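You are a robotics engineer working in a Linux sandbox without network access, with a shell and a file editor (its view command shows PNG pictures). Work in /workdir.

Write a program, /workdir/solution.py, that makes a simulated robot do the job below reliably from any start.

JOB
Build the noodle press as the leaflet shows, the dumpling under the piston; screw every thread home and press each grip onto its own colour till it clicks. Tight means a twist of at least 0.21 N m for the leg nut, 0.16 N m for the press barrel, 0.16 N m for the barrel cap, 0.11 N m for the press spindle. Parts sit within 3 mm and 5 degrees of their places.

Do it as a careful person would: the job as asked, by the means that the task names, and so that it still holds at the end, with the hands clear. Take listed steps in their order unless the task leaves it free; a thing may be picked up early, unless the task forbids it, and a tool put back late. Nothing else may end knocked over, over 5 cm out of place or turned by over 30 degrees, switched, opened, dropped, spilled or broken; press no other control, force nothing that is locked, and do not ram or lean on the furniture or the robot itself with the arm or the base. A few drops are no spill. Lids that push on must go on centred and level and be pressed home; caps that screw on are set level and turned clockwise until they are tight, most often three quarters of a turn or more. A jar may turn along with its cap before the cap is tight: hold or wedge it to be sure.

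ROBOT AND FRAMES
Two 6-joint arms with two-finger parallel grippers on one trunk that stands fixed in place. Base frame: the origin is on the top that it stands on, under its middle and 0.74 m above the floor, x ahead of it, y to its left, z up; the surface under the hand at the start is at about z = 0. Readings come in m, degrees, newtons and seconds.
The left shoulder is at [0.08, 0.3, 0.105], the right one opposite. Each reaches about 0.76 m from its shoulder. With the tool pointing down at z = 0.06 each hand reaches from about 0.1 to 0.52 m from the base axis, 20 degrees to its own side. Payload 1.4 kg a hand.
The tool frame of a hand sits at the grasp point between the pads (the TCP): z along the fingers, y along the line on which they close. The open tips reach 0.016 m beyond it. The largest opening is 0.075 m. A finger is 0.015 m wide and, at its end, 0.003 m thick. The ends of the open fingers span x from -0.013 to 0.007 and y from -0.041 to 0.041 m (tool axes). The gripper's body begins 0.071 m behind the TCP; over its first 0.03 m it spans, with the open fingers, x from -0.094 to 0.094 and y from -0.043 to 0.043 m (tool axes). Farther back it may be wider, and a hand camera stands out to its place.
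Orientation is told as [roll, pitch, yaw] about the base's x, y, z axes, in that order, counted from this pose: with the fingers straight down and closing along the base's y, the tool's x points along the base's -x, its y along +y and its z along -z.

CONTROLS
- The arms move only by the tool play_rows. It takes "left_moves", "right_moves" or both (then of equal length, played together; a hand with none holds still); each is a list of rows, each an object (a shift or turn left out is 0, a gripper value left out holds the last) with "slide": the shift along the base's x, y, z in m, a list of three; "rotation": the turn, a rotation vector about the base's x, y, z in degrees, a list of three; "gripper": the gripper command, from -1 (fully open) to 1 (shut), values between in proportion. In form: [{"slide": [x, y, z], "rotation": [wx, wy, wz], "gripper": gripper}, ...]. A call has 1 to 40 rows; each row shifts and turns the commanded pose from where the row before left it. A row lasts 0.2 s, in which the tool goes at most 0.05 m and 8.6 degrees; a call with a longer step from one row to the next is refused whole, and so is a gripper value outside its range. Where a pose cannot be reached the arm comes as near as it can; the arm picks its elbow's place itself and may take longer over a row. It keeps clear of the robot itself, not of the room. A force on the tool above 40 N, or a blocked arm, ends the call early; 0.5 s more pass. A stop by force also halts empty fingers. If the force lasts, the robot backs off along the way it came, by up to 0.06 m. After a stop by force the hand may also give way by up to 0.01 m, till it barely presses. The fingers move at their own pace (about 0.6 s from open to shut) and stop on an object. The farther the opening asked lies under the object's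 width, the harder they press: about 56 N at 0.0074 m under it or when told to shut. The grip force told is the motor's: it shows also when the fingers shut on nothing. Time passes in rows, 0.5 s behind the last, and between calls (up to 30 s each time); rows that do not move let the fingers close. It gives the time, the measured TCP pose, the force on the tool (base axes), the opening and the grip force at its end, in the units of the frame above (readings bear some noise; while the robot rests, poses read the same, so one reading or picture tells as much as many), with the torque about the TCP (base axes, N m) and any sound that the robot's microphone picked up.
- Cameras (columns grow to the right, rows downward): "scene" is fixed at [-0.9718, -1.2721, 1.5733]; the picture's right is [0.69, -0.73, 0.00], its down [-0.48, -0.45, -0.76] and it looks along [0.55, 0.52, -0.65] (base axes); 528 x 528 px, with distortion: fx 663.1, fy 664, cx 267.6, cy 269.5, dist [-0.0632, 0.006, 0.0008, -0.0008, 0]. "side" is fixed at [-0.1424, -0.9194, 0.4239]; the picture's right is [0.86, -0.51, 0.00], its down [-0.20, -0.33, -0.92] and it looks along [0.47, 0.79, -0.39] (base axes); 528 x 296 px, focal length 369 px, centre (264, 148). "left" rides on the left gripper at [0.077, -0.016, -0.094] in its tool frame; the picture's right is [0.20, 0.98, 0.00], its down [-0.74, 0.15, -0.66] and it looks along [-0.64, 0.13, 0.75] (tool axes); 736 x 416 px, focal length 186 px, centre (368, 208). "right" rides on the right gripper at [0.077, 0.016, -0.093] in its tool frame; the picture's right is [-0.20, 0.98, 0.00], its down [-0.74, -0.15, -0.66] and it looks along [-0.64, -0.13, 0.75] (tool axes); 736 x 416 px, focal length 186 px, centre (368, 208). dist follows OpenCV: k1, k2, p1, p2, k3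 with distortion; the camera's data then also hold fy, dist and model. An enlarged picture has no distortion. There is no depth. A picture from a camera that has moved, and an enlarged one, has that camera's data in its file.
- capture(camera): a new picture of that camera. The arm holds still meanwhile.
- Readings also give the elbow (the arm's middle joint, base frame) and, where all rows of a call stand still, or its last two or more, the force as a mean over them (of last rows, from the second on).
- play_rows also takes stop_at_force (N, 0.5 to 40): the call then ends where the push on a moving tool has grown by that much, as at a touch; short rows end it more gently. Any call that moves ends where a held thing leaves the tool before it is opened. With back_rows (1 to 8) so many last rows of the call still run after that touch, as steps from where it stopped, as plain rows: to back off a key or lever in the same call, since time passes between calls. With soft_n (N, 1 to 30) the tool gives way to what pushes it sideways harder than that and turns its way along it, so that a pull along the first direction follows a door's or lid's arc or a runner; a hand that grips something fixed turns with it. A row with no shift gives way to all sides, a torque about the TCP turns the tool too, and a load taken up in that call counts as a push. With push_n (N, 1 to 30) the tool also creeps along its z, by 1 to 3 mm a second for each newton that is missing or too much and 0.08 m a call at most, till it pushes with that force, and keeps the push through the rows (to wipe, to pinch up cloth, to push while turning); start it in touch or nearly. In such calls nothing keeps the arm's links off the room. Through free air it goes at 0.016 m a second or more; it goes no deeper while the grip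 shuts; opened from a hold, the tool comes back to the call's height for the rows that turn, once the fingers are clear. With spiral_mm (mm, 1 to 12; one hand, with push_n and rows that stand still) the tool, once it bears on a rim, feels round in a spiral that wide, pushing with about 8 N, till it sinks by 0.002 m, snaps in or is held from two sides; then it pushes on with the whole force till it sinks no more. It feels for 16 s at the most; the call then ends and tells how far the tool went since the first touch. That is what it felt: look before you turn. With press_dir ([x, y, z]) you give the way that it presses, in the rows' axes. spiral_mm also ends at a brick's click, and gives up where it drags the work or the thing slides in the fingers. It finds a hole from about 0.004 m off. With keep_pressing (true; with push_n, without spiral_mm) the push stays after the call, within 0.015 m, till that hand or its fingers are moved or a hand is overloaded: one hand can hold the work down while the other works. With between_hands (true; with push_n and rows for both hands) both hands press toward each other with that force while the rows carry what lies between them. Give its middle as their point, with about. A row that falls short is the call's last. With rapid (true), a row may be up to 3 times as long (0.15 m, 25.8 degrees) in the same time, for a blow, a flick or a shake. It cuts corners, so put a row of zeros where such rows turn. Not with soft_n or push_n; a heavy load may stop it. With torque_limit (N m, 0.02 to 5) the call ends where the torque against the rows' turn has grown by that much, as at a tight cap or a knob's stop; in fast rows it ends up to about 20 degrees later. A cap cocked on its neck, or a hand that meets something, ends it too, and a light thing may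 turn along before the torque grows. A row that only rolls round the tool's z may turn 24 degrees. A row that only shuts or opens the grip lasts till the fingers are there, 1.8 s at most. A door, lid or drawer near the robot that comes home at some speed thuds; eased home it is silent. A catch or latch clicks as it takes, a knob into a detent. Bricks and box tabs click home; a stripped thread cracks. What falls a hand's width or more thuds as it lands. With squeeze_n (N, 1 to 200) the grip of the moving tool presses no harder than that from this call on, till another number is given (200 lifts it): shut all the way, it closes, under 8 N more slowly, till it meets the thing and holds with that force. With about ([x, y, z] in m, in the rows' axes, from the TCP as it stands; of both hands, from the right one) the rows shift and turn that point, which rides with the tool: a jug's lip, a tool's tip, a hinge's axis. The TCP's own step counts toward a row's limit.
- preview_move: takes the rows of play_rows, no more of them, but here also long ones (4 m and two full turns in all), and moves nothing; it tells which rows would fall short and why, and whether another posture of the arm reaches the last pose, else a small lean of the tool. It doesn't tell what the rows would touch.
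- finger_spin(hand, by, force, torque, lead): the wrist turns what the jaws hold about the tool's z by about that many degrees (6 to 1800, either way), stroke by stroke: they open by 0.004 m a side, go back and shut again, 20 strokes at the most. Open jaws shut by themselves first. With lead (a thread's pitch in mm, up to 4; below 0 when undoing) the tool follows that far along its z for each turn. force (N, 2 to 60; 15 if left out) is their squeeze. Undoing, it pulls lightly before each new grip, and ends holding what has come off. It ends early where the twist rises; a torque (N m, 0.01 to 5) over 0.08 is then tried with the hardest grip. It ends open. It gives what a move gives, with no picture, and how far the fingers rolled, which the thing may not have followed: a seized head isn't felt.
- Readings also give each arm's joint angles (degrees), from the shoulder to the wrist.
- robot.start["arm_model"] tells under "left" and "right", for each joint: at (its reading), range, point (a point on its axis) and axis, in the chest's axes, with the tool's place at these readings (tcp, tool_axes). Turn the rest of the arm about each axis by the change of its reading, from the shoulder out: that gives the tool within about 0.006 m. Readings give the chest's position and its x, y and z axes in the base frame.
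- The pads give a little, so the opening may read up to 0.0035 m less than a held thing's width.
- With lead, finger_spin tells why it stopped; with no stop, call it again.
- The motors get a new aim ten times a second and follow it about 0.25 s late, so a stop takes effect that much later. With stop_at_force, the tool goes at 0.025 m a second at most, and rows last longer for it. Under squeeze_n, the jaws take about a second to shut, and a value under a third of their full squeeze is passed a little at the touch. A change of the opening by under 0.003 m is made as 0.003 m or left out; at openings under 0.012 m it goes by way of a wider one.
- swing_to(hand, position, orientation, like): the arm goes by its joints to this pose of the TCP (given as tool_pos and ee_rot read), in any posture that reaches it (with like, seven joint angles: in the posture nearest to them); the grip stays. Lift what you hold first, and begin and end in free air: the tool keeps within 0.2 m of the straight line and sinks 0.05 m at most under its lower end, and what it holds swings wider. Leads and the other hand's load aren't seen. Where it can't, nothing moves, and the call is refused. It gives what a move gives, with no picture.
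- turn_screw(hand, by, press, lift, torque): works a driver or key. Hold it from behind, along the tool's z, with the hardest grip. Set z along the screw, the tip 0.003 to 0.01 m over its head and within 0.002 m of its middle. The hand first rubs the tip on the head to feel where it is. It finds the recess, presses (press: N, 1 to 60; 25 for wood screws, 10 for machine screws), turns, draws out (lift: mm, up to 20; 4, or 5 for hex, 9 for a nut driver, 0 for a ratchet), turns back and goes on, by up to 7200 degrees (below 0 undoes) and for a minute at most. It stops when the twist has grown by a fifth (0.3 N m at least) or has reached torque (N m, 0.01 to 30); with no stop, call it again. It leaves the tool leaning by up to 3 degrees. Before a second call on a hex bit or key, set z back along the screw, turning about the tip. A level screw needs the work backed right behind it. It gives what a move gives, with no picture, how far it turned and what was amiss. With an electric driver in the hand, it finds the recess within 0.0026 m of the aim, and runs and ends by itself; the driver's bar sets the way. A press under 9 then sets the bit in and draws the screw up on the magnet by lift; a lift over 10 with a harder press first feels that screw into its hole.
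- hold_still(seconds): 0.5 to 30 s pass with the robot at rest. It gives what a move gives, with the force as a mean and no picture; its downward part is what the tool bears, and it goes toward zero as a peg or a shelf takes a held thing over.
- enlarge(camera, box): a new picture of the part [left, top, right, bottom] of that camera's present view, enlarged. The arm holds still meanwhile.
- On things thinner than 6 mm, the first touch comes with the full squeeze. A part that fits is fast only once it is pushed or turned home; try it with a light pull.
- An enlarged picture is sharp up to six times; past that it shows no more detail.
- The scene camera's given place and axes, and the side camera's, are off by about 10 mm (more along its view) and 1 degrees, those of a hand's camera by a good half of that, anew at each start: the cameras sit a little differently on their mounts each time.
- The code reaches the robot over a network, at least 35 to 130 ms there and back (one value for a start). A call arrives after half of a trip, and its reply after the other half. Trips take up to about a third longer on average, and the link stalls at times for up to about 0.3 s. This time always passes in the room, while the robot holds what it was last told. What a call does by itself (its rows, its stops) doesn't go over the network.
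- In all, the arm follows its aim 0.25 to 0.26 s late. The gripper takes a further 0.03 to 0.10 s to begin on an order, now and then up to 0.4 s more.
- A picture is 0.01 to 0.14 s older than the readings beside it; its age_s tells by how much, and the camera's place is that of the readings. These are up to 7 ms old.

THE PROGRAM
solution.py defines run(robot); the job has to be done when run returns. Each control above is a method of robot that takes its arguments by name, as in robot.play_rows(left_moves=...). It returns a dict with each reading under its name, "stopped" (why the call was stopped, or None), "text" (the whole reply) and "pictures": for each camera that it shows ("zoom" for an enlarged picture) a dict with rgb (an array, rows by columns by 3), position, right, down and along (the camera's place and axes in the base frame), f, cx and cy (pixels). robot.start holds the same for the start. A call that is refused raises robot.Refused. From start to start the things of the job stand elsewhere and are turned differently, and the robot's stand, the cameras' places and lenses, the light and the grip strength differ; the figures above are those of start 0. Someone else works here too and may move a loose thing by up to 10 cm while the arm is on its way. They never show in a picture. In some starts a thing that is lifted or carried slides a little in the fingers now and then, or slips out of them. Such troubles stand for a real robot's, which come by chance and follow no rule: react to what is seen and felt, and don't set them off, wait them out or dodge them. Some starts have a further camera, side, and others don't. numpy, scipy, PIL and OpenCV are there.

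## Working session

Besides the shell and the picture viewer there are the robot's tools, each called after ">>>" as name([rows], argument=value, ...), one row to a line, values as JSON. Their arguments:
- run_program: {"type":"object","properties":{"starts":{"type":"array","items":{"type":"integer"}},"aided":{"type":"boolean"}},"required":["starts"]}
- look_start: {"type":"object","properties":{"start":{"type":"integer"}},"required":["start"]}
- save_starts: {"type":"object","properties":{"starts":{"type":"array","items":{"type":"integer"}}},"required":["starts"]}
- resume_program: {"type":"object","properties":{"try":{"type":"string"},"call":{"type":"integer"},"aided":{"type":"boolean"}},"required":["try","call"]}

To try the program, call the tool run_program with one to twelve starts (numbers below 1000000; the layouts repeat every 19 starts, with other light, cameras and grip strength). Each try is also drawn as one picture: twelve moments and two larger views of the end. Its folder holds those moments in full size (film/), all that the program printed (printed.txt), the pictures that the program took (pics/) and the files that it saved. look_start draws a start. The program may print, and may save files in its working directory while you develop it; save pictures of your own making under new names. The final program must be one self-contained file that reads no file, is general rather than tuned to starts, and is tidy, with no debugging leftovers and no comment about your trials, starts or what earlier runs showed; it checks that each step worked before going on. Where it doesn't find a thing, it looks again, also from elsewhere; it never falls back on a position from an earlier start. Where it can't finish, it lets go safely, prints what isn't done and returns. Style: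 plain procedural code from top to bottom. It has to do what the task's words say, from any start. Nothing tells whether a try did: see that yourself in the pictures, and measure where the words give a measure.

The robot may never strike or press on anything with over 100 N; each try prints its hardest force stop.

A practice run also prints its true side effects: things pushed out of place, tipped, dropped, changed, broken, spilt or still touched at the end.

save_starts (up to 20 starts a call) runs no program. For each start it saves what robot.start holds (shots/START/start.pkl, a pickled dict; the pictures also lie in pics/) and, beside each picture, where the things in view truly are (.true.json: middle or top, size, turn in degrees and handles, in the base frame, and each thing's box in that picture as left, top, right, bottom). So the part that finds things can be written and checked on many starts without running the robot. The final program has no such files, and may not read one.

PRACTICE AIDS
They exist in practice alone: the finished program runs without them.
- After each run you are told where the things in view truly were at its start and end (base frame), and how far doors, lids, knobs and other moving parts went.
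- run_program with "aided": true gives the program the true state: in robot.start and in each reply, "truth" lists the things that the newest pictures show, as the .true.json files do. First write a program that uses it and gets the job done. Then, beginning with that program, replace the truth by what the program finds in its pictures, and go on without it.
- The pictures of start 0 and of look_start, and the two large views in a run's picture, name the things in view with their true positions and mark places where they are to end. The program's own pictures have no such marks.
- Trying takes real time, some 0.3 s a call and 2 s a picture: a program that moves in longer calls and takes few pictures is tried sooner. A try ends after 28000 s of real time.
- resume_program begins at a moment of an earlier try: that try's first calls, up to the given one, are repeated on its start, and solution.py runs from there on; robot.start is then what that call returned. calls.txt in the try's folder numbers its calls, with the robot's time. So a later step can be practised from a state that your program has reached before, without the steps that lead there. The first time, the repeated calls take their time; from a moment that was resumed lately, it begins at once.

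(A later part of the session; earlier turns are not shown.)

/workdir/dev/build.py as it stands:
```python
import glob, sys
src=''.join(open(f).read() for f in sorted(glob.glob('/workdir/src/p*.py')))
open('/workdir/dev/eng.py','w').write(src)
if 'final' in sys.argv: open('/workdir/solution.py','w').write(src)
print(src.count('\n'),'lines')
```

```bash
cd /workdir && ls dev src && wc -l src/*.py && cat solution.py
```

```text
dev:
__pycache__
b005.pkl
ba.py
ba2.pkl
ba2.py
build.py
cal0.pkl
cal0.py
cams0.pkl
carve.py
chk_grip.py
crook.py
data.py
dbg.py
dims.py
dims_cap.py
dims_lib.py
dims_sp.py
dims_sp2.py
ed.py
eng.py
exp_grip.py
exp_spindle.py
fr1.py
fr2.py
fr3.py
fr4.py
fr5.py
full.py
guardfit.py
harness.py
kerr.py
kerr2.py
kerr3.py
kin.py
kin0.py
lag.py
layouts.py
lg.py
look1.py
look2.py
look3.py
mc_eval.py
mc_make.py
models0.py
mv0.py
pairs.py
pic.py
pinch0.py
pinch1.py
plantest.py
raw.py
replay.py
sh.py
sp1.py
sp2.py
src_bak_0710
src_bak_1130
src_bak_1530
src_bak_1840
steps.py
stress.py
t1.py
t10.py
t11.py
t12.py
t13.py
t14.py
t2.py
t3.py
t4.py
t5.py
t6.py
t7.py
t8.py
t9.py
tq.py
tr.sh
traced.py
tt.py
vis0.py
wrist.py

src:
p1_arm.py
p2_shapes.py
p3_belief.py
p4_sight.py
p5_motion.py
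p6_finding.py
p7_handling.py
p8_fitting.py
p9_screwing.py
pa_job.py
   154 src/p1_arm.py
   237 src/p2_shapes.py
   178 src/p3_belief.py
   264 src/p4_sight.py
   270 src/p5_motion.py
   472 src/p6_finding.py
   435 src/p7_handling.py
   149 src/p8_fitting.py
   153 src/p9_screwing.py
   263 src/pa_job.py
  2575 total
import sys; sys.path.insert(0,'/workdir/dev')
from traced import *
def run(robot):
    eng.ATTEMPTS=6
    stress2([s[0] for s in STEPS],seed=int(time.time())); skip_screwing('nut'); go_on()
    traced_run(robot)
```

```bash
cd /workdir && python dev/build.py && cp -r src dev/src_bak_1945 && cat dev/traced.py dev/tr.sh dev/full.py
```

```text
2575 lines
from harness import *
import builtins
def near_truth(name):
    if name not in parts: return []
    return [(t[0][:2],t[1],t[2],t[3][0]) for t in truth_of(kind_of(name).split()[0] if 'grip' in name else kind_of(name)) if length(t[0]-middle_of(name))<.035][:1]
def wrap(fn,before=None,after=None):
    f=getattr(eng,fn)
    def g(*a,**k):
        x=before(*a,**k) if before else None
        r=f(*a,**k)
        if after: after(r,x,*a,**k)
        return r
    setattr(eng,fn,g)
def now(): return '[%d t%.0f]'%(H['n'],H['last']['t'])
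def F(side): r=H['last']; return 'F%s T%.2f g%.1f'%(np.round(r[side+'_wrist_force']).astype(int),r[side+'_ft_torque'][2],r[side+'_finger_gap']/MM)
def rel(name,holder,seat): return mmdeg(miss_of(name,where(holder)@seat)).round(1)[:5] if name in parts else None
wrap('take',lambda name,plan: print(now(),'take',name,plan['side'],'cost %.2f placing %.2f tilt %.0f'%(plan['cost'],plan['placing'],lean(plan['grasp']@DOWNWARD)/DEG),where(name)[:3,3].round(3)))
wrap('set_down',lambda side,name,frames: print(now(),'set down',name))
wrap('look_at_fit',lambda side,name,holder,seat: rel(name,holder,seat),lambda r,x,side,name,holder,seat: print('  ',now(),'fit',x,rel(name,holder,seat),F(side),near_truth(name)))
wrap('enter',None,lambda r,x,side,name,holder,seat: print('  ',now(),'entered' if r else 'NOT ENTERED',rel(name,holder,seat),F(side)))
wrap('wind',None,lambda r,x,side,name,angle,pace,*a,**o: print('  ',now(),'wind %.0f/%.0f tilt %.0f z%.1f'%(r[0]/DEG,angle/DEG,lean(where(side)@DOWNWARD)/DEG,where(name)[2,3]/MM),F(side),near_truth(name)))
wrap('height_in_thread',None,lambda r,x,side,name,holder,seat: print('  ',now(),'height %.1f'%(r/MM)))
wrap('find',lambda name,*a: print(now(),'find',name),lambda r,x,name,*a: print(now(),'found',name,where(name)[:3,3].round(3),'lean %.0f'%(lean(where(name))/DEG),near_truth(name)))
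def _done(r,x,name,holder,height):
    print(now(),'DONE' if r else 'FAILED',name,near_truth(name)); checkpoint(name)
wrap('install',None,_done)
def do(*names):
    for step in STEPS:
        if step[0] in names: assert eng.install(*step)
wrap('lower',None,lambda r,x,side,name,frame: print('  ',now(),'lowered',mmdeg(miss_of(name,frame)).round(1)[:5],F(side),near_truth(name)))
def _stock(r,x):
    compare(H['truth']) if H['truth'] else None; checkpoint('stock')
wrap('take_stock',None,_stock)
_fl=eng.fit_loosely
def _loose(name,picture,dev,*a):
    r=_fl(name,picture,dev,*a)
    if r and abs(dev[0]-.0025)<1e-6: print('  ',now(),'way round',name,'%.2f'%r['match'])
    return r
eng.fit_loosely=_loose
_tk=eng.track
def _track(name,picture):
    v=belief['value'][name]; r=_tk(name,picture)
    if belief['parent'][name] in SIDES:
        d=twist_of(inverse(v)@belief['value'][name])
        if length(d[3:5])>5*DEG or length(d[:3])>4*MM: print('  ',now(),'SLID',name,'%.2f'%r,mmdeg(d).round(1))
    return r
eng.track=_track
def whole(robot):
    H['last']=robot.start; H['truth']=robot.start.get('truth',[]); H['show']=1
    eng.run(robot)

wrap('look_from_elsewhere',None,lambda r,x,side,name: print('  ',now(),'looked from elsewhere',name,'%.2f'%r,near_truth(name)))

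_lr=eng.likely_rests
def _likely(name,picture,spots):
    g=_lr(name,picture,spots)
    st=state(); st['belief']=belief|{'cover':belief['cover'].astype(np.float32)}; st['comb']=(name,spots,H['truth'])
    pickle.dump((st,{'rgb':cv2.imencode('.jpg',picture['rgb'],[cv2.IMWRITE_JPEG_QUALITY,97])[1],'f':picture['f'],'cx':picture['centre'][0]+.5,'cy':picture['centre'][1]+.5},picture['side']),open('c%04d.pkl'%H['n'],'wb'))
    if g[0][0]>.45: print('  ',now(),'comb',['%.2f'%a for a,b in g],g[0][1][:3,3].round(3))
    return g
eng.likely_rests=_likely
def all_truth(name): return [(t[0][:2],t[2],t[3][0]) for t in truth_of(kind_of(name).split()[0] if 'grip' in name else kind_of(name))]
wrap('comb',lambda name,*a: print('  ',now(),'combing; truth',all_truth(name)))
def stress(names,seed=0,sigma=.05):
    rng=np.random.default_rng(seed); left=set(names); _hover=eng.hover
    def hover(side,name,goals,rise,sweep=0.):
        if name in left and rise!=.02:
            left.discard(name); way=reachable_goals(side,name,goals,rise,sweep)[0]
            for _ in range(20):
                if travel(side,joints_for(side,pose([*rng.normal(size=2)*sigma,rise+rng.uniform(.0,.03)])@tool_for(name,goals[way]))): break
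            print(now(),'DROP',name,'at',where(name)[:3,3].round(3),'base',where('base')[:2,3].round(3))
            lose(name); set_gap(side,arms[side]['gap']+.01); raise Trouble('dropped')
        return _hover(side,name,goals,rise,sweep)
    eng.hover=hover

def yaws(): return [t['yaw'] for w in ('press spindle','barrel cap','press barrel','press base') for t in H['truth'] if t['name']==w]
wrap('tighten',lambda side,name,*a: print('  ',now(),'tighten',name,yaws()),lambda r,x,side,name,*a: print('  ',now(),'tightened',r,'twist %.2f'%twist_on(side,name),F(side),yaws()))
wrap('plan_pinch',None,lambda r,x,name: print('  ',now(),'pinch',name,r[0],yaws(),near_truth(name)))
wrap('wind',None,lambda r,x,side,name,angle,*a,**o: print('  ',now(),'nip %.1f twist %.2f'%(r[0]/DEG,twist_on(side,name)),F(side),yaws()) if name=='spindle' and abs(angle)<4*DEG else 0)

def _print(*a,**k):
    e=sys.exc_info()[1]
    if e is not None and not isinstance(e,Trouble): traceback.print_exc(file=sys.stdout)
    builtins.print(*a,**k)
eng.print=_print

def stress2(names,seed=0,low=.15):
    rng=np.random.default_rng(seed); left=set(names); _hover=eng.hover
    def hover(side,name,goals,rise,sweep=0.):
        if name in left and rise!=.02:
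            left.discard(name); way=reachable_goals(side,name,goals,rise,sweep)[0]
            corners=next(ways_to(side,joints_for(side,raised(rise)@tool_for(name,goals[way]))))
            path=np.vstack([joint_line(a,b)[1:] for a,b in zip(corners,corners[1:])]); u=rng.uniform(low,1.05)
            path=path[:max(3,int(u*len(path)))]; rows=rows_through(tell_motors(side,path),.75)
            gap=arms[side]['gap']; rows[-1].update(grip_row(gap+.012)); rows+=[{'slide':[0,0,0]}]*2
            frame=where(name); attach(name,None)
            for k in range(0,len(rows),40): eng.order('play_rows',**{side+'_moves':rows[k:k+40]})
            believe(name,where(side)@inverse(true_chain(side,corners[0])[6])@frame,FIXED); start_afresh(side)
            print(now(),'DROP',name,'u %.2f at'%u,where(name)[:3,3].round(3),'base',where('base')[:2,3].round(3))
            lose(name); set_gap(side,0); raise Trouble('dropped')
        return _hover(side,name,goals,rise,sweep)
    eng.hover=hover
def skip_screwing(*kinds):
    f=eng.screw_home
    eng.screw_home=lambda side,name,holder,seat: eng.withdraw(side) if kind_of(name) in kinds else f(side,name,holder,seat)
wrap('plan_rescue',None,lambda r,x,name: print(now(),'RESCUE',name,r['side'],'%.1f'%r['cost']) or r.update(placing=0))
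def go_on():
    f=eng.install
    eng.install=lambda name,holder,h: f(name,holder,h) or kind_of(name) in ('nut','die','dumpling','piston','dish')
def traced_run(robot):
    import contextlib
    with open('trace.txt','w',buffering=1) as f, contextlib.redirect_stdout(f):
        guard(whole)(robot)
    L=open('trace.txt').read().split('\n')
    keep=[l[:130] for l in L if l and not l.startswith((' ','==','[')) and 'dropped' not in l or 'FAILED' in l]
    print('\n'.join(keep[-25:]))
def _hf(side):
    z=[where(side)[2,3]]; f=eng.slide_to
    def s(*a,**k):
        r=f(*a,**k); z.append(where(side)[2,3]); return r
    eng.slide_to=s
    try: r=_holds(side)
    finally: eng.slide_to=f
    print('  ',now(),'pull',r,(np.diff(z)/MM).round(1),F(side),truth_of('press base')); return r
_holds=eng.holds_fast if hasattr(eng,'holds_fast') else None; eng.holds_fast=_hf
#!/bin/bash
# compact trace: tr.sh RUN [width]
grep -v "wind\|height\|^==\|entered\|stopped in row.*torque\| fit \|lowered" /workdir/runs/$1*/trace.txt | cut -c1-${2:-150}
echo fits: $(awk '/ take /{if(n)printf "%s:%d ",nm,n; n=0; nm=$4$5} / fit /{n++} END{printf "%s:%d\n",nm,n}' /workdir/runs/$1*/trace.txt)
grep "^==" /workdir/runs/$1*/trace.txt | tail -1
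import sys; sys.path.insert(0,'/workdir/dev')
from traced import *
import contextlib
def run(robot):
    eng.ATTEMPTS=5
    with open('trace.txt','w',buffering=1) as f, contextlib.redirect_stdout(f):
        guard(whole)(robot)
    L=open('trace.txt').read().split('\n')
    keep=[l[:130] for l in L if l and not l.startswith((' ','==','[')) or 'FAILED' in l or 'SLID' in l]
    print('\n'.join(keep[-25:]))
```

>>> run_program(starts=[6], aided=true)

```text
start 6: the program ran to its end; ended at 671 s after 506 calls; force stops 10, the hardest at 70 N; side effects: none; picture: runs/074_start6/film.png
truly, at the start (base frame, m): press base middle [0.292, 0.064, 0.018], turned -2.0 degrees; noodle dish middle [0.272, 0.449, 0.014], turned 176.0 degrees; press leg middle [0.485, -0.113, 0.054], turned -95.0 degrees; press leg middle [0.481, -0.163, 0.054], turned -95.0 degrees; press leg middle [0.477, -0.213, 0.054], turned -95.0 degrees; press top plate middle [0.338, 0.281, 0.009], turned -90.0 degrees; noodle die middle [0.218, -0.394, 0.008], turned -174.0 degrees; rice dumpling middle [0.479, 0.143, 0.018], turned 88.0 degrees; press piston middle [0.188, -0.164, 0.015], turned 31.0 degrees; leg nut middle [0.379, -0.349, 0.007], turned 6.0 degrees; leg nut middle [0.496, 0.055, 0.007], turned -172.0 degrees; leg nut middle [0.298, -0.245, 0.007], turned -127.0 degrees; press barrel middle [0.419, 0.447, 0.039], turned -114.0 degrees; barrel cap middle [0.306, -0.13, 0.014], turned -172.0 degrees; press spindle middle [0.473, -0.273, 0.046], turned -5.0 degrees; red spindle grip middle [0.081, -0.149, 0.011], turned -158.0 degrees
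truly, at the end (base frame, m): press base middle [0.291, 0.064, 0.018], turned -2.0 degrees; noodle dish middle [0.292, 0.063, 0.028], turned 145.0 degrees; press leg middle [0.22, 0.027, 0.062], turned -153.0 degrees; press leg middle [0.204, 0.559, 0.048], turned -45.0 degrees; press leg middle [0.478, -0.213, 0.054], turned -95.0 degrees; press top plate middle [0.338, 0.281, 0.009], turned -90.0 degrees; noodle die middle [0.218, -0.394, 0.008], turned -174.0 degrees; rice dumpling middle [0.479, 0.143, 0.018], turned 88.0 degrees; leg nut middle [0.379, -0.349, 0.007], turned 6.0 degrees; leg nut middle [0.496, 0.055, 0.007], turned -172.0 degrees; leg nut middle [0.298, -0.245, 0.007], turned -127.0 degrees; press barrel middle [0.419, 0.447, 0.039], turned -114.0 degrees; barrel cap middle [0.306, -0.13, 0.014], turned -172.0 degrees; press spindle middle [0.473, -0.273, 0.046], turned -5.0 degrees; red spindle grip middle [0.081, -0.149, 0.011], turned -158.0 degrees; green spindle grip middle [0.375, -0.165, 0.011], turned 89.0 degrees
dish: it slipped out of the hand
dish: it is no longer where it was
leg 1: it does not sit in its place
leg 2: it is no longer where it was
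leg 2: the way to it is blocked
leg 2: the way to it is blocked
leg 2: it is no longer where it was
leg 2: the way to it is blocked
[500 t662] FAILED leg 2 [([0.204, 0.559], -45.0, 0, 0.0)]
Not done: leg 2, leg 3, plate, nut 1, nut 2, nut 3, die, barrel, dumpling, piston, cap, spindle, red grip, green grip
```

```bash
cd /workdir && dev/tr.sh 074 190
```

```text
  gauge [1.98 3.45 0.36] OFF spindle [ 1. -4.  2.]; median 1.0 missing: []
[104 t141] take dish left cost 0.82 placing 0.64 tilt 33 [ 0.272  0.455 -0.   ]
   [117 t159] SLID dish 0.90 [ 0.8  1.2  5.4 -7.2 -5.7  4.8]
[120 t167] DROP dish u 0.92 at [0.292 0.063 0.05 ] base [0.294 0.07 ]
dish: dropped
[123 t170] find dish
   [125 t172] looked from elsewhere dish 0.78 [([0.29, 0.053], 97.0, 4, 0.012)]
[125 t172] found dish [0.288 0.063 0.019] lean 4 [([0.29, 0.053], 97.0, 4, 0.012)]
[125 t172] take dish left cost 1.15 placing 0.80 tilt 34 [0.288 0.063 0.019]
   [130 t177] way round dish 0.95
   [130 t177] way round dish 0.37
   [139 t188] SLID dish 0.67 [-7.5 -4.4  3.2  2.3  1.9 -7.7]
   [140] TROUBLE in order: it slipped out of the hand
dish: it slipped out of the hand
[142 t193] find dish
   [146 t197] looked from elsewhere dish 0.31 []
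   [149 t200] looked from elsewhere dish 0.72 [([0.295, 0.032], 91.0, 0, 0.018)]
[149 t200] found dish [0.292 0.053 0.019] lean 6 [([0.295, 0.032], 91.0, 0, 0.018)]
[149 t200] take dish right cost 1.62 placing 1.07 tilt 39 [0.292 0.053 0.019]
dish: it is no longer where it was
   [160 t225] looked from elsewhere dish 0.52 [([0.295, 0.032], 91.0, 0, 0.018)]
[160 t225] take dish left cost 1.84 placing 1.03 tilt 36 [0.294 0.04  0.017]
   [166 t230] way round dish 0.80
   [166 t230] way round dish 0.35
   [173 t238] SLID dish 0.80 [ 1.9 -1.2  4.9 -6.6  2.8  4.9]
[187 t256] DONE dish [([0.293, 0.062], 146.0, 0, 0.014)]
[187 t256] take leg 1 right cost 1.25 placing 0.55 tilt 23 [ 0.485 -0.107  0.006]
[204 t280] DROP leg 1 u 0.30 at [ 0.381 -0.023  0.072] base [0.294 0.069]
leg 1: dropped
[207 t284] find leg 1
   [215 t296] looked from elsewhere leg 1 0.85 [([0.405, 0.012], 84.0, 90, 0.0)]
   [216 t296] way round leg 1 0.84
   [216 t296] way round leg 1 0.72
[216 t296] found leg 1 [ 0.399 -0.031  0.007] lean 90 [([0.405, 0.012], 84.0, 90, 0.0)]
[216 t296] take leg 1 left cost 3.00 placing 0.81 tilt 75 [ 0.399 -0.031  0.007]
   [222 t305] way round leg 1 0.92
   [222 t305] way round leg 1 0.72
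[232 t316] set down leg 1
[242 t332] take leg 1 left cost 2.29 placing 1.15 tilt 68 [0.096 0.535 0.007]
   [247 t335] way round leg 1 0.94
   [247 t335] way round leg 1 0.78
   [268 t365] SLID leg 1 0.96 [-0.3  8.7  0.3 10.5  0.7 -0.2]
   [278] stopped in row 4 (left hand): the arm was blocked (hand on something outside); the commanded pose is now the measured one
   [279] stopped in row 4 (left hand): the force on the tool passed its limit at 56 N (the readings are from after the stop); the commanded pose is now the measured one
   [280] stopped in row 6 (left hand): the force on the tool passed its limit at 50 N (the readings are from after the stop); the commanded pose is now the measured one
   [281] stopped in row 4 (left hand): the force on the tool passed its limit at 49 N (the readings are from after the stop); the commanded pose is now the measured one
   [282] stopped in row 7 (left hand): the force on the tool passed its limit at 47 N (the readings are from after the stop); the commanded pose is now the measured one
   [283] stopped in row 4 (left hand): the force on the tool passed its limit at 47 N (the readings are from after the stop); the commanded pose is now the measured one
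   [284] stopped in row 7 (left hand): the force on the tool passed its limit at 70 N (the readings are from after the stop); the commanded pose is now the measured one
   [285] stopped in row 4 (left hand): the force on the tool passed its limit at 49 N (the readings are from after the stop); the commanded pose is now the measured one
leg 1: it does not sit in its place
   [291 t400] looked from elsewhere leg 1 0.63 [([0.22, 0.027], 118.0, 0, 0.014)]
[291 t400] take leg 1 left cost 2.30 placing 0.66 tilt 15 [0.221 0.031 0.023]
   [297 t407] way round leg 1 0.93
   [297 t407] way round leg 1 0.91
   [302] stopped in row 4 (left hand): the force on the tool passed its limit at 48 N (the readings are from after the stop); the commanded pose is now the measured one
   [303] stopped in row 4 (left hand): the force on the tool passed its limit at 51 N (the readings are from after the stop); the commanded pose is now the measured one
   [304] stopped in row 4 (left hand): the force on the tool passed its limit at 52 N (the readings are from after the stop); the commanded pose is now the measured one
[326 t450] DONE leg 1 [([0.22, 0.027], -153.0, 0, 0.014)]
[326 t450] take leg 2 right cost 1.50 placing 0.97 tilt 23 [ 0.487 -0.163  0.004]
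[344 t478] DROP leg 2 u 0.85 at [0.363 0.033 0.072] base [0.292 0.067]
leg 2: dropped
[347 t481] find leg 2
   [350 t489] looked from elsewhere leg 2 0.29 []
   [356 t499] looked from elsewhere leg 2 0.80 [([0.341, -0.061], 133.0, 101, -0.005)]
   [357 t499] way round leg 2 0.82
   [357 t499] way round leg 2 0.70
[357 t499] found leg 2 [ 0.348 -0.01   0.022] lean 101 [([0.341, -0.061], 133.0, 101, -0.005)]
[369 t506] take leg 2 left cost 3.15 placing 1.90 tilt 128 [ 0.348 -0.01   0.022]
   [375 t515] way round leg 2 0.88
   [375 t515] way round leg 2 0.71
[386 t526] set down leg 2
   [396] left hand out of reach, approached as far as the arm can: row 2 (row 2: the arm would meet the robot's body; short by 0.02 m and 0.0 degrees)
[402 t547] take leg 2 left cost 2.26 placing 1.43 tilt 60 [0.139 0.236 0.007]
leg 2: it is no longer where it was
[418 t555] take leg 2 left cost 3.35 placing 2.06 tilt 60 [0.139 0.236 0.007]
   [424 t560] way round leg 2 0.94
   [424 t560] way round leg 2 0.84
[437 t572] set down leg 2
   [447] left hand out of reach, approached as far as the arm can: row 3 (row 3: the arm would meet the robot's body; short by 0.01 m and 0.0 degrees)
   [448] left hand out of reach, approached as far as the arm can: row 3 (row 3: the arm would meet the robot's body; short by 0.012 m and 3.0 degrees)
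[449 t588] take leg 2 left cost 1.70 placing 0.56 tilt 15 [0.224 0.523 0.   ]
leg 2: the way to it is blocked
[453 t597] take leg 2 left cost 2.15 placing 0.69 tilt 30 [0.224 0.523 0.   ]
leg 2: the way to it is blocked
[460 t610] take leg 2 left cost 2.70 placing 0.58 tilt 23 [0.224 0.523 0.   ]
leg 2: it is no longer where it was
[464 t613] find leg 2
   [470 t622] looked from elsewhere leg 2 0.81 [([0.198, 0.557], 31.0, 90, 0.0)]
   [471 t622] way round leg 2 0.74
   [471 t622] way round leg 2 0.64
[471 t622] found leg 2 [0.223 0.521 0.009] lean 88 [([0.198, 0.557], 31.0, 90, 0.0)]
[471 t622] take leg 2 left cost 2.29 placing 1.38 tilt 68 [0.223 0.521 0.009]
   [476 t627] way round leg 2 0.97
   [476 t627] way round leg 2 0.79
[487 t639] set down leg 2
   [496] left hand out of reach, approached as far as the arm can: row 3 (row 3: the arm would meet the robot's body; short by 0.005 m and 3.0 degrees)
[497 t654] take leg 2 left cost 3.68 placing 1.35 tilt 8 [0.203 0.564 0.   ]
leg 2: the way to it is blocked
[500 t662] FAILED leg 2 [([0.204, 0.559], -45.0, 0, 0.0)]
Not done: leg 2, leg 3, plate, nut 1, nut 2, nut 3, die, barrel, dumpling, piston, cap, spindle, red grip, green grip
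fits: dishleft:2 leg1:3 leg1:1 leg2:0
== [506] end  sim 671 real 600 (waiting 500)
```

```bash
cd /workdir && cat src/p1_arm.py src/p5_motion.py
```

```text
"""Builds the noodle press of the leaflet with two arms and their hand cameras.

One Kalman filter holds the arms' calibration and the pose of every part. It is fed by
fitting the parts' edges in the hand cameras' pictures. Lengths are in m, angles in radians.
"""

import re

import cv2
import numpy as np
from scipy.spatial import ConvexHull
from scipy.spatial.transform import Rotation

DEG = np.pi / 180
MM = 0.001
UP = np.array([0.0, 0.0, 1.0])
SIDES = ("left", "right")
OTHER = {"left": "right", "right": "left"}
chance = np.random.default_rng(1)


# ---------------------------------------------------------------- poses

def turn(vector):
    return Rotation.from_rotvec(vector).as_matrix()


def turn_vector(axes):
    return Rotation.from_matrix(axes).as_rotvec()


def pose(position=(0, 0, 0), axes=np.eye(3)):
    position = np.asarray(position, float)
    frame = np.zeros(np.broadcast_shapes(position.shape[:-1], axes.shape[:-2]) + (4, 4))
    frame[..., :3, :3], frame[..., :3, 3], frame[..., 3, 3] = axes, position, 1
    return frame


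def spin(axis, angle):
    """The turn about the x, y or z axis (0, 1, 2) as a pose."""
    frame = np.zeros(np.shape(angle) + (4, 4)) + np.eye(4)
    a, b = (axis + 1) % 3, (axis + 2) % 3
    frame[..., a, a] = frame[..., b, b] = np.cos(angle)
    frame[..., b, a], frame[..., a, b] = np.sin(angle), -np.sin(angle)
    return frame


def raised(height):
    return pose(np.multiply.outer(height, UP))


def inverse(frame):
    axes = np.swapaxes(frame[..., :3, :3], -1, -2)
    return pose(-(axes @ frame[..., :3, 3:])[..., 0], axes)


def apply(frame, points):
    points = np.asarray(points, float)
    shift = frame[..., None, :3, 3] if points.ndim > 1 else frame[..., :3, 3]
    return points @ np.swapaxes(frame[..., :3, :3], -1, -2) + shift


def nudge(twist):
    return pose(twist[..., :3], turn(twist[..., 3:]))


def twist_of(frame):
    return np.concatenate([frame[..., :3, 3], turn_vector(frame[..., :3, :3])], axis=-1)


def adjoint(frame):
    """Carries a small motion given in the frame's own axes over to its parent's."""
    result = np.zeros((6, 6))
    result[:3, :3] = result[3:, 3:] = frame[:3, :3]
    result[:3, 3:] = np.cross(frame[:3, 3], frame[:3, :3].T).T
    return result


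def between(first, last, shares):
    """Poses on the straight way from one pose to another."""
    return first @ nudge(np.multiply.outer(shares, twist_of(inverse(first) @ last)))


def length(vectors):
    return np.linalg.norm(vectors, axis=-1)


def lean(frame):
    return np.arccos(np.clip(frame[..., 2, 2], -1, 1))


def heading(frame):
    return np.arctan2(frame[..., 1, 0], frame[..., 0, 0])


# ---------------------------------------------------------------- the arms as they are drawn

ROOT = {"left": np.array([0.06, 0.3, 0.105]), "right": np.array([0.06, -0.3, 0.105])}
LINKS = np.array([[0, 0, 0], [0.02, 0, 0], [0, 0, 0.264], [0.245, 0, 0.06], [0, 0, -0.074], [0, 0, 0]])
LINK_MASS = np.array([0, 1.4, 0.95, 0.4, 0.35, 0.6])
LINK_MIDDLE = np.array([[0, 0, 0], [0, 0, 0.132], [0.13, 0, 0.05], [0, 0, -0.06], [0, 0, -0.01], [0, 0, -0.07]])
JOINT_AXIS = (2, 1, 1, 1, 0, 2)
JOINT_LOW = np.array([-170, -86, -86, -176, -72, -116]) * DEG
JOINT_HIGH = np.array([170, 116, 83, -3, 72, 116]) * DEG
DOWNWARD = spin(1, np.pi)
WRIST_TO_TOOL = pose([-0.044, 0, -0.1663]) @ DOWNWARD
WIDEST = 0.075


def chain(joints):
    """The six links' frames and the tool's, seen from the arm's root."""
    frames = [np.eye(4)]
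    for index in range(6):
        frames.append(frames[-1] @ pose(LINKS[index]) @ spin(JOINT_AXIS[index], joints[..., index]))
    return np.stack(frames[1:] + [frames[-1] @ WRIST_TO_TOOL], axis=-3)


def solve_chain(tool):
    """The joint angles for tool poses seen from the arm's root; NaN where they are too far."""
    wrist = tool @ inverse(WRIST_TO_TOOL)
    swing = np.arctan2(wrist[..., 1, 3], wrist[..., 0, 3])
    local = spin(2, -swing) @ wrist
    pitch = np.arctan2(local[..., 0, 2], local[..., 2, 2])
    tilt = -np.arcsin(np.clip(local[..., 1, 2], -1, 1))
    roll = np.arctan2(local[..., 1, 0], local[..., 1, 1])
    out = local[..., 0, 3] - LINKS[1, 0] - LINKS[4, 2] * np.sin(pitch)
    up = local[..., 2, 3] - LINKS[4, 2] * np.cos(pitch)
    upper, fore, span = LINKS[2, 2], length(LINKS[3]), np.hypot(out, up)
    span = np.where((span > 0.08) & (span < upper + fore - 0.004), span, np.nan)
    shoulder = np.arctan2(out, up) - np.arccos((upper**2 + span**2 - fore**2) / (2 * upper * span))
    elbow = np.arccos((span**2 - upper**2 - fore**2) / (2 * upper * fore)) - np.arctan2(LINKS[3, 0], LINKS[3, 2])
    return np.stack([swing, shoulder, elbow, pitch - shoulder - elbow, tilt, roll], axis=-1)


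def joint_room(joints):
    """How far the nearest joint is from its stop; below zero for what can't be reached."""
    return np.nan_to_num(np.minimum(joints - JOINT_LOW, JOINT_HIGH - joints).min(axis=-1), nan=-9.0)


def gravity_torques(joints):
    frames = chain(joints)[..., :6, :, :]
    middles = (frames[..., :3, :3] @ LINK_MIDDLE[..., None])[..., 0] + frames[..., :3, 3]
    torques = []
    for index, axis in enumerate(JOINT_AXIS):
        lever = LINK_MASS[index:] @ (middles[..., index:, :] - frames[..., index, None, :3, 3])
        torques.append((np.cross(lever, -9.81 * UP) * frames[..., index, :3, axis]).sum(axis=-1))
    return np.stack(torques, axis=-1)


def camera_mount(side):
    mirror = 1 if side == "left" else -1
    right, along = np.array([0.2028 * mirror, 0.9792, 0]), np.array([-0.6428, 0.1332 * mirror, 0.7544])
    axes = Rotation.from_matrix(np.c_[right, np.cross(along, right), along]).as_matrix()
    return pose([0.0775, -0.016 * mirror, -0.093], axes)


# ---------------------------------------------------------------- moving

TRAVEL_ROOM = 0.018
FRICTION = np.array([0.05, 0.15, 0.15, 0.6, 0.38, 0.55]) * DEG
rig = {}


class Trouble(Exception):
    """A step did not go as planned."""


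def read_tool(reply, side):
    axes = Rotation.from_euler("xyz", reply[side + "_ee_rot"], degrees=True).as_matrix()
    return pose(reply[side + "_tool_pos"] - ROOT[side], axes) @ DOWNWARD


def note_reading(reply):
    for side in SIDES:
        arms[side]["gap"] = reply[side + "_finger_gap"]
        arms[side]["grip"] = reply[side + "_finger_force"]
        arms[side]["force"] = np.array(reply[side + "_wrist_force"])
        arms[side]["torque"] = np.array(reply[side + "_ft_torque"])
        note_joints(side, solve_chain(read_tool(reply, side)))


def start_afresh(side):
    """At the start and after a stop, the motors are told to stay where they are."""
    arm = arms[side]
    arm.update({"told": arm["joints"], "aim": arm["joints"], "way": 0.0})


def order(control, **arguments):
    """Calls one of the robot's controls, and notices when a part has left a hand."""
    try:
        reply = getattr(rig["robot"], control)(**arguments)
    except rig["robot"].Refused as refusal:
        raise Trouble(str(refusal)) from None
    for sound in re.findall("snap|click|pop", str(reply.get("heard"))):
        rig["clicked"] = sound != "pop"
    if "left_tool_pos" in reply:
        note_reading(reply)
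        for side in SIDES:
            stopped = reply["stopped"] if side + "_moves" in arguments else None
            if stopped:
                start_afresh(side)
            for name in held_by(side):
                if arms[side]["gap"] < 0.35 * arms[side]["held width"] or "left the tool" in str(stopped):
                    lose(name)
                    raise Trouble("it slipped out of the hand")
    return reply


def lose(name):
    """Forgets a part, but for where it was last."""
    rig["last seen"][name] = where(name)
    del parts[name]


def held_by(side):
    return [name for name in parts if belief["parent"][name] == side]


def rows_along(tools):
    return [{"slide": (last[:3, 3] - first[:3, 3]).tolist(),
             "rotation": (turn_vector(last[:3, :3] @ first[:3, :3].T) / DEG).tolist()} for first, last in zip(tools, tools[1:])]


def tell_motors(side, joints):
    """The poses, from the last one told, that take the joints through these readings in spite of their friction.

    A miss of the last aim, the more so after a long way, is taken to show where the command truly stands.
    """
    arm = arms[side]
    gain, limit = 1 - 0.65 * np.exp(-arm["way"] / (25 * DEG)), 0.1 * DEG + 0.03 * arm["way"]
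    told = arm["told"] - np.clip(gain * (arm["aim"] - arm["joints"]), -limit, limit)
    steps, leads = np.diff(np.vstack([arm["joints"], joints]), axis=0), [np.zeros(6)]
    for step in steps:
        leads.append(np.clip(leads[-1] + step / (0.12 * DEG), -1, 1))
    commands = np.vstack([told, joints + FRICTION * leads[1:]])
    arm.update({"told": commands[-1], "aim": joints[-1], "way": length(steps).sum()})
    return chain(commands)[:, 6]


def rows_through(tools, pace):
    """Rows along a fine path of poses, at that share of the full speed, easing in and out."""
    steps = twist_of(inverse(tools[:-1]) @ tools[1:])
    efforts = np.r_[0, np.cumsum(np.maximum(length(steps[:, :3]) / 0.048, length(steps[:, 3:]) / (8.3 * DEG)) + 1e-9)]
    count = int(np.ceil(efforts[-1] / pace + (1 if efforts[-1] > 0.6 * pace else 0)))
    shares = np.r_[0.5, np.ones(count - 2), 0.5] if count > 1 else np.ones(1)
    marks = np.interp(np.cumsum(shares) / shares.sum() * efforts[-1], efforts, np.arange(len(tools)))
    indices = np.minimum(marks.astype(int), len(steps) - 1)
    return rows_along([tools[0], *tools[indices] @ nudge((marks - indices)[:, None] * steps[indices])])


def grip_row(gap):
    return {"gripper": float(np.clip(1 - 2 * gap / WIDEST, -1, 1))}


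def play(side, joints, pace=1.0, gap=None, **options):
    """Sets the fingers' gap, if given, and sends the arm through these joint readings; tells why it was stopped."""
    if np.isnan(joints).any():
        return "out of reach"
    rows = rows_through(tell_motors(side, np.atleast_2d(joints)), pace) + [{"slide": [0, 0, 0]}]
    rows = rows if gap is None else [grip_row(gap)] + rows
    for first in range(0, len(rows), 40):
        stopped = order("play_rows", **{side + "_moves": rows[first:first + 40]}, rapid=bool(pace > 1), **options)["stopped"]
        if stopped:
            return stopped
    return None


def slide_to(side, tool, pace=0.5, **options):
    """Takes the tool straight to a true pose."""
    return play(side, joints_for(side, between(where(side), tool, np.linspace(0, 1, 13)[1:])), pace, **options)


def set_gap(side, gap, **options):
    return order("play_rows", **{side + "_moves": [grip_row(gap)]}, **options)


def clearance(side, joints, gap, load=None, skip=()):
    """The least distance between the arm, with a load of balls in its tool's frame, and all but the skipped parts or arm."""
    reachable = joint_room(joints) > 0
    result = np.full(reachable.shape, -1.0)
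    if not reachable.any():
        return result
    balls = arm_balls(side, joints[reachable], gap, links=(3, 2, 1))
    hand = len(hand_balls(gap))
    if load is not None:
        balls = np.concatenate([moved_balls(true_chain(side, joints[reachable])[:, 6], load), balls], axis=1)
        hand += len(load)
    centres, radii = balls[..., :3], balls[..., 3]
    wall = where("leaflet")[0, 3] + 0.19 if "leaflet" in parts else 0.45 + 0.55 * centres[..., 2]
    gaps = np.minimum(centres[..., 2] - rig["floor"], wall - centres[..., 0])
    for name, model in parts.items():
        if name not in skip and belief["parent"][name] != side:
            frame = where(name)
            near = length(centres - apply(frame, model["middle"])) < model["radius"] + radii + 0.035
            if near.any():
                gaps[near] = np.minimum(gaps[near], distance_to(model, apply(inverse(frame), centres[near])))
    other = arm_balls(OTHER[side], arms[OTHER[side]]["joints"], arms[OTHER[side]]["gap"])
    other = other[(other[:, 3] > 0.004) & (OTHER[side] not in skip)]
    for ball in other[(length(other[:, None, :3] - centres[:, ::8].reshape(-1, 3)) < 0.2).any(axis=1)]:
        gaps = np.minimum(gaps, length(centres - ball[:3]) - ball[3] - 0.02)
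    own = true_chain(side, joints[reachable])
    for link, link_balls in ((0, ARM_BALLS[0]), (1, ARM_BALLS[1][:3])):
        for ball in np.moveaxis(moved_balls(own[:, link], link_balls), 1, 0):
            gaps[:, :hand] = np.minimum(gaps[:, :hand], length(centres[:, :hand] - ball[:, None, :3]) - ball[:, 3:])
    result[reachable] = np.minimum((gaps - radii).min(axis=1), 0.035)
    return result


def refused_rows(side, joints):
    """The steps between these joint readings at which the robot, which keeps clear of itself, would fall short."""
    tools = true_chain(side, joints)[:, 6]
    if length(tools[:, None, :2, 3] - [ROOT[side][:2], (0, 0)]).min() > 0.21:
        return []
    text = order("preview_move", **{side + "_moves": rows_along(chain(joints)[:, 6])})["text"]
    refused = re.search(r"fall short: row ([\d, ]+)", text)
    return [int(row) for row in re.findall(r"\d+", refused.group(1))] if refused else []


def permitted(side, tools, gap):
    """Whether the hand may go to these poses, as far as that can be told from where it is."""
    if length(tools[:, None, :2, 3] - [ROOT[side][:2], (0, 0)]).min() > 0.21:
        return True
    if abs(arms[side]["gap"] - gap) > 2 * MM and not held_by(side):
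        set_gap(side, gap, squeeze_n=200)
    goals = joints_for(side, tools)
    rows = refused_rows(side, np.vstack([np.linspace(arms[side]["joints"], goals[0], 8), goals[1:]])) or [0]
    too_far_to_tell = rows[0] < 7 and abs(arms[side]["joints"][0] - goals[0, 0]) > 25 * DEG
    return rows[-1] < 7 or too_far_to_tell


def load_balls(name, in_hand):
    samples = np.vstack(parts[name]["edges"])[::8, :3]
    points = apply(in_hand, np.vstack([parts[name]["corners"][::2], samples]))
    return np.c_[points, np.zeros(len(points))]


def load_of(side):
    return load_balls(held_by(side)[0], belief["value"][held_by(side)[0]]) if held_by(side) else None


def joint_line(first, last):
    return np.linspace(first, last, 2 + int(length((last - first) * [1, 1, 1, 0.6, 0.6, 0.4]) / 0.025))


def room_at(side, joints):
    """The clearance of the arm with its present grip and load."""
    return clearance(side, np.clip(joints, JOINT_LOW + 1e-3, JOINT_HIGH - 1e-3), arms[side]["gap"], load_of(side))


def way_out(side, joints):
    """Joint readings close by, with more room, that the arm can go to straight from these."""
    for _ in range(3):
        room = room_at(side, joints[None])[0]
        if room > 0.7 * TRAVEL_ROOM:
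            return
        twists = chance.normal(size=(200, 6)) * [0.012, 0.008, 0.012, 0.15, 0.15, 0.05] + [0, 0, -0.022, 0, 0, 0]
        ends = joints_for(side, true_chain(side, joints)[6] @ nudge(twists))
        ends = ends[joint_room(ends) > DEG]
        rooms = room_at(side, np.linspace(joints, ends, 7)[1:])
        worth = np.where(rooms.min(axis=0) > min(room, 3 * MM) - MM, rooms[-1] + 2 * rooms.min(axis=0), -1)
        if not len(ends) or worth.max() == -1:
            return
        joints = ends[worth.argmax()]
        yield joints


def get_clear(side):
    for joints in way_out(side, arms[side]["joints"]):
        play(side, joint_line(arms[side]["joints"], joints)[1:], 0.5)


def free_ways(side, start, goal, detours=120):
    """Ways to the goal that touch nothing known, as their corners in joint readings, the shortest first."""
    ends = np.array([start, goal])
    slack = room_at(side, ends) - MM

    def free(first, last):
        joints = joint_line(first, last)
        needed = np.minimum(TRAVEL_ROOM, (slack + 0.03 * length(joints[:, None] - ends)).min(axis=1))
        return all((room_at(side, joints[some]) >= needed[some]).all() for some in (slice(None, None, 5), slice(None)))

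    if free(start, goal):
        yield [start, goal]
    vias = chance.normal(size=(4 * detours, 6)) * [0.25, 0.35, 0.35, 0.4, 0.3, 0.3] + [0, -0.3, -0.1, 0, 0, 0]
    vias = vias * chance.uniform(0.2, 1.5, (len(vias), 1)) + start + (goal - start) * chance.uniform(-0.1, 1.1, (len(vias), 1))
    vias = vias[(joint_room(vias) > 4 * DEG) & (room_at(side, vias) > TRAVEL_ROOM + 0.005)]
    from_start, to_goal = [], []
    for via in vias[np.argsort(length(vias - start) + length(vias - goal))][:detours]:
        leaves, arrives = free(start, via), free(via, goal)
        if leaves and arrives:
            yield [start, via, goal]
        pairs = [(via, late) for late in to_goal[-3:] if leaves] + [(early, via) for early in from_start[-3:] if arrives]
        yield from ([start, early, late, goal] for early, late in pairs if not (leaves and arrives) and free(early, late))
        from_start += [via] * leaves
        to_goal += [via] * arrives


def ways_to(side, goal):
    """The straight way if it is free, then ways that first leave and last enter any narrow place."""
    start = arms[side]["joints"]
    yield from free_ways(side, start, goal, 0)
    for _ in range(2):
        out, into = [start, *way_out(side, start)], [goal, *way_out(side, goal)]
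        for _, corners in zip(range(12), free_ways(side, out[-1], into[-1])):
            yield out[:-1] + corners + into[-2::-1]


def travel(side, goal):
    """Takes the arm around all known things to these joint readings; tells whether it arrived."""
    for corners in ways_to(side, goal) if joint_room(goal) > 0 else ():
        legs = list(zip(corners, corners[1:]))
        steps = [np.linspace(*leg, 1 + min(12, 40 // len(legs)))[1:] for leg in legs]
        if not refused_rows(side, np.vstack([corners[0], *steps])):
            stopped = any(play(side, joint_line(*leg)[1:], 0.75 if held_by(side) else 1.0) for leg in legs)
            return not stopped and length(arms[side]["joints"] - goal) < 6 * DEG
    return False


def come_to(side, tool):
    """Travels to a true pose in a narrow place, the last of the way slowly; tells whether it arrived."""
    goal = joints_for(side, tool)
    way = [goal, *way_out(side, goal)] if joint_room(goal) > 0 else [goal]
    return travel(side, way.pop()) and not any(
        play(side, joint_line(arms[side]["joints"], joints)[1:], 0.4) for joints in way[::-1])
```

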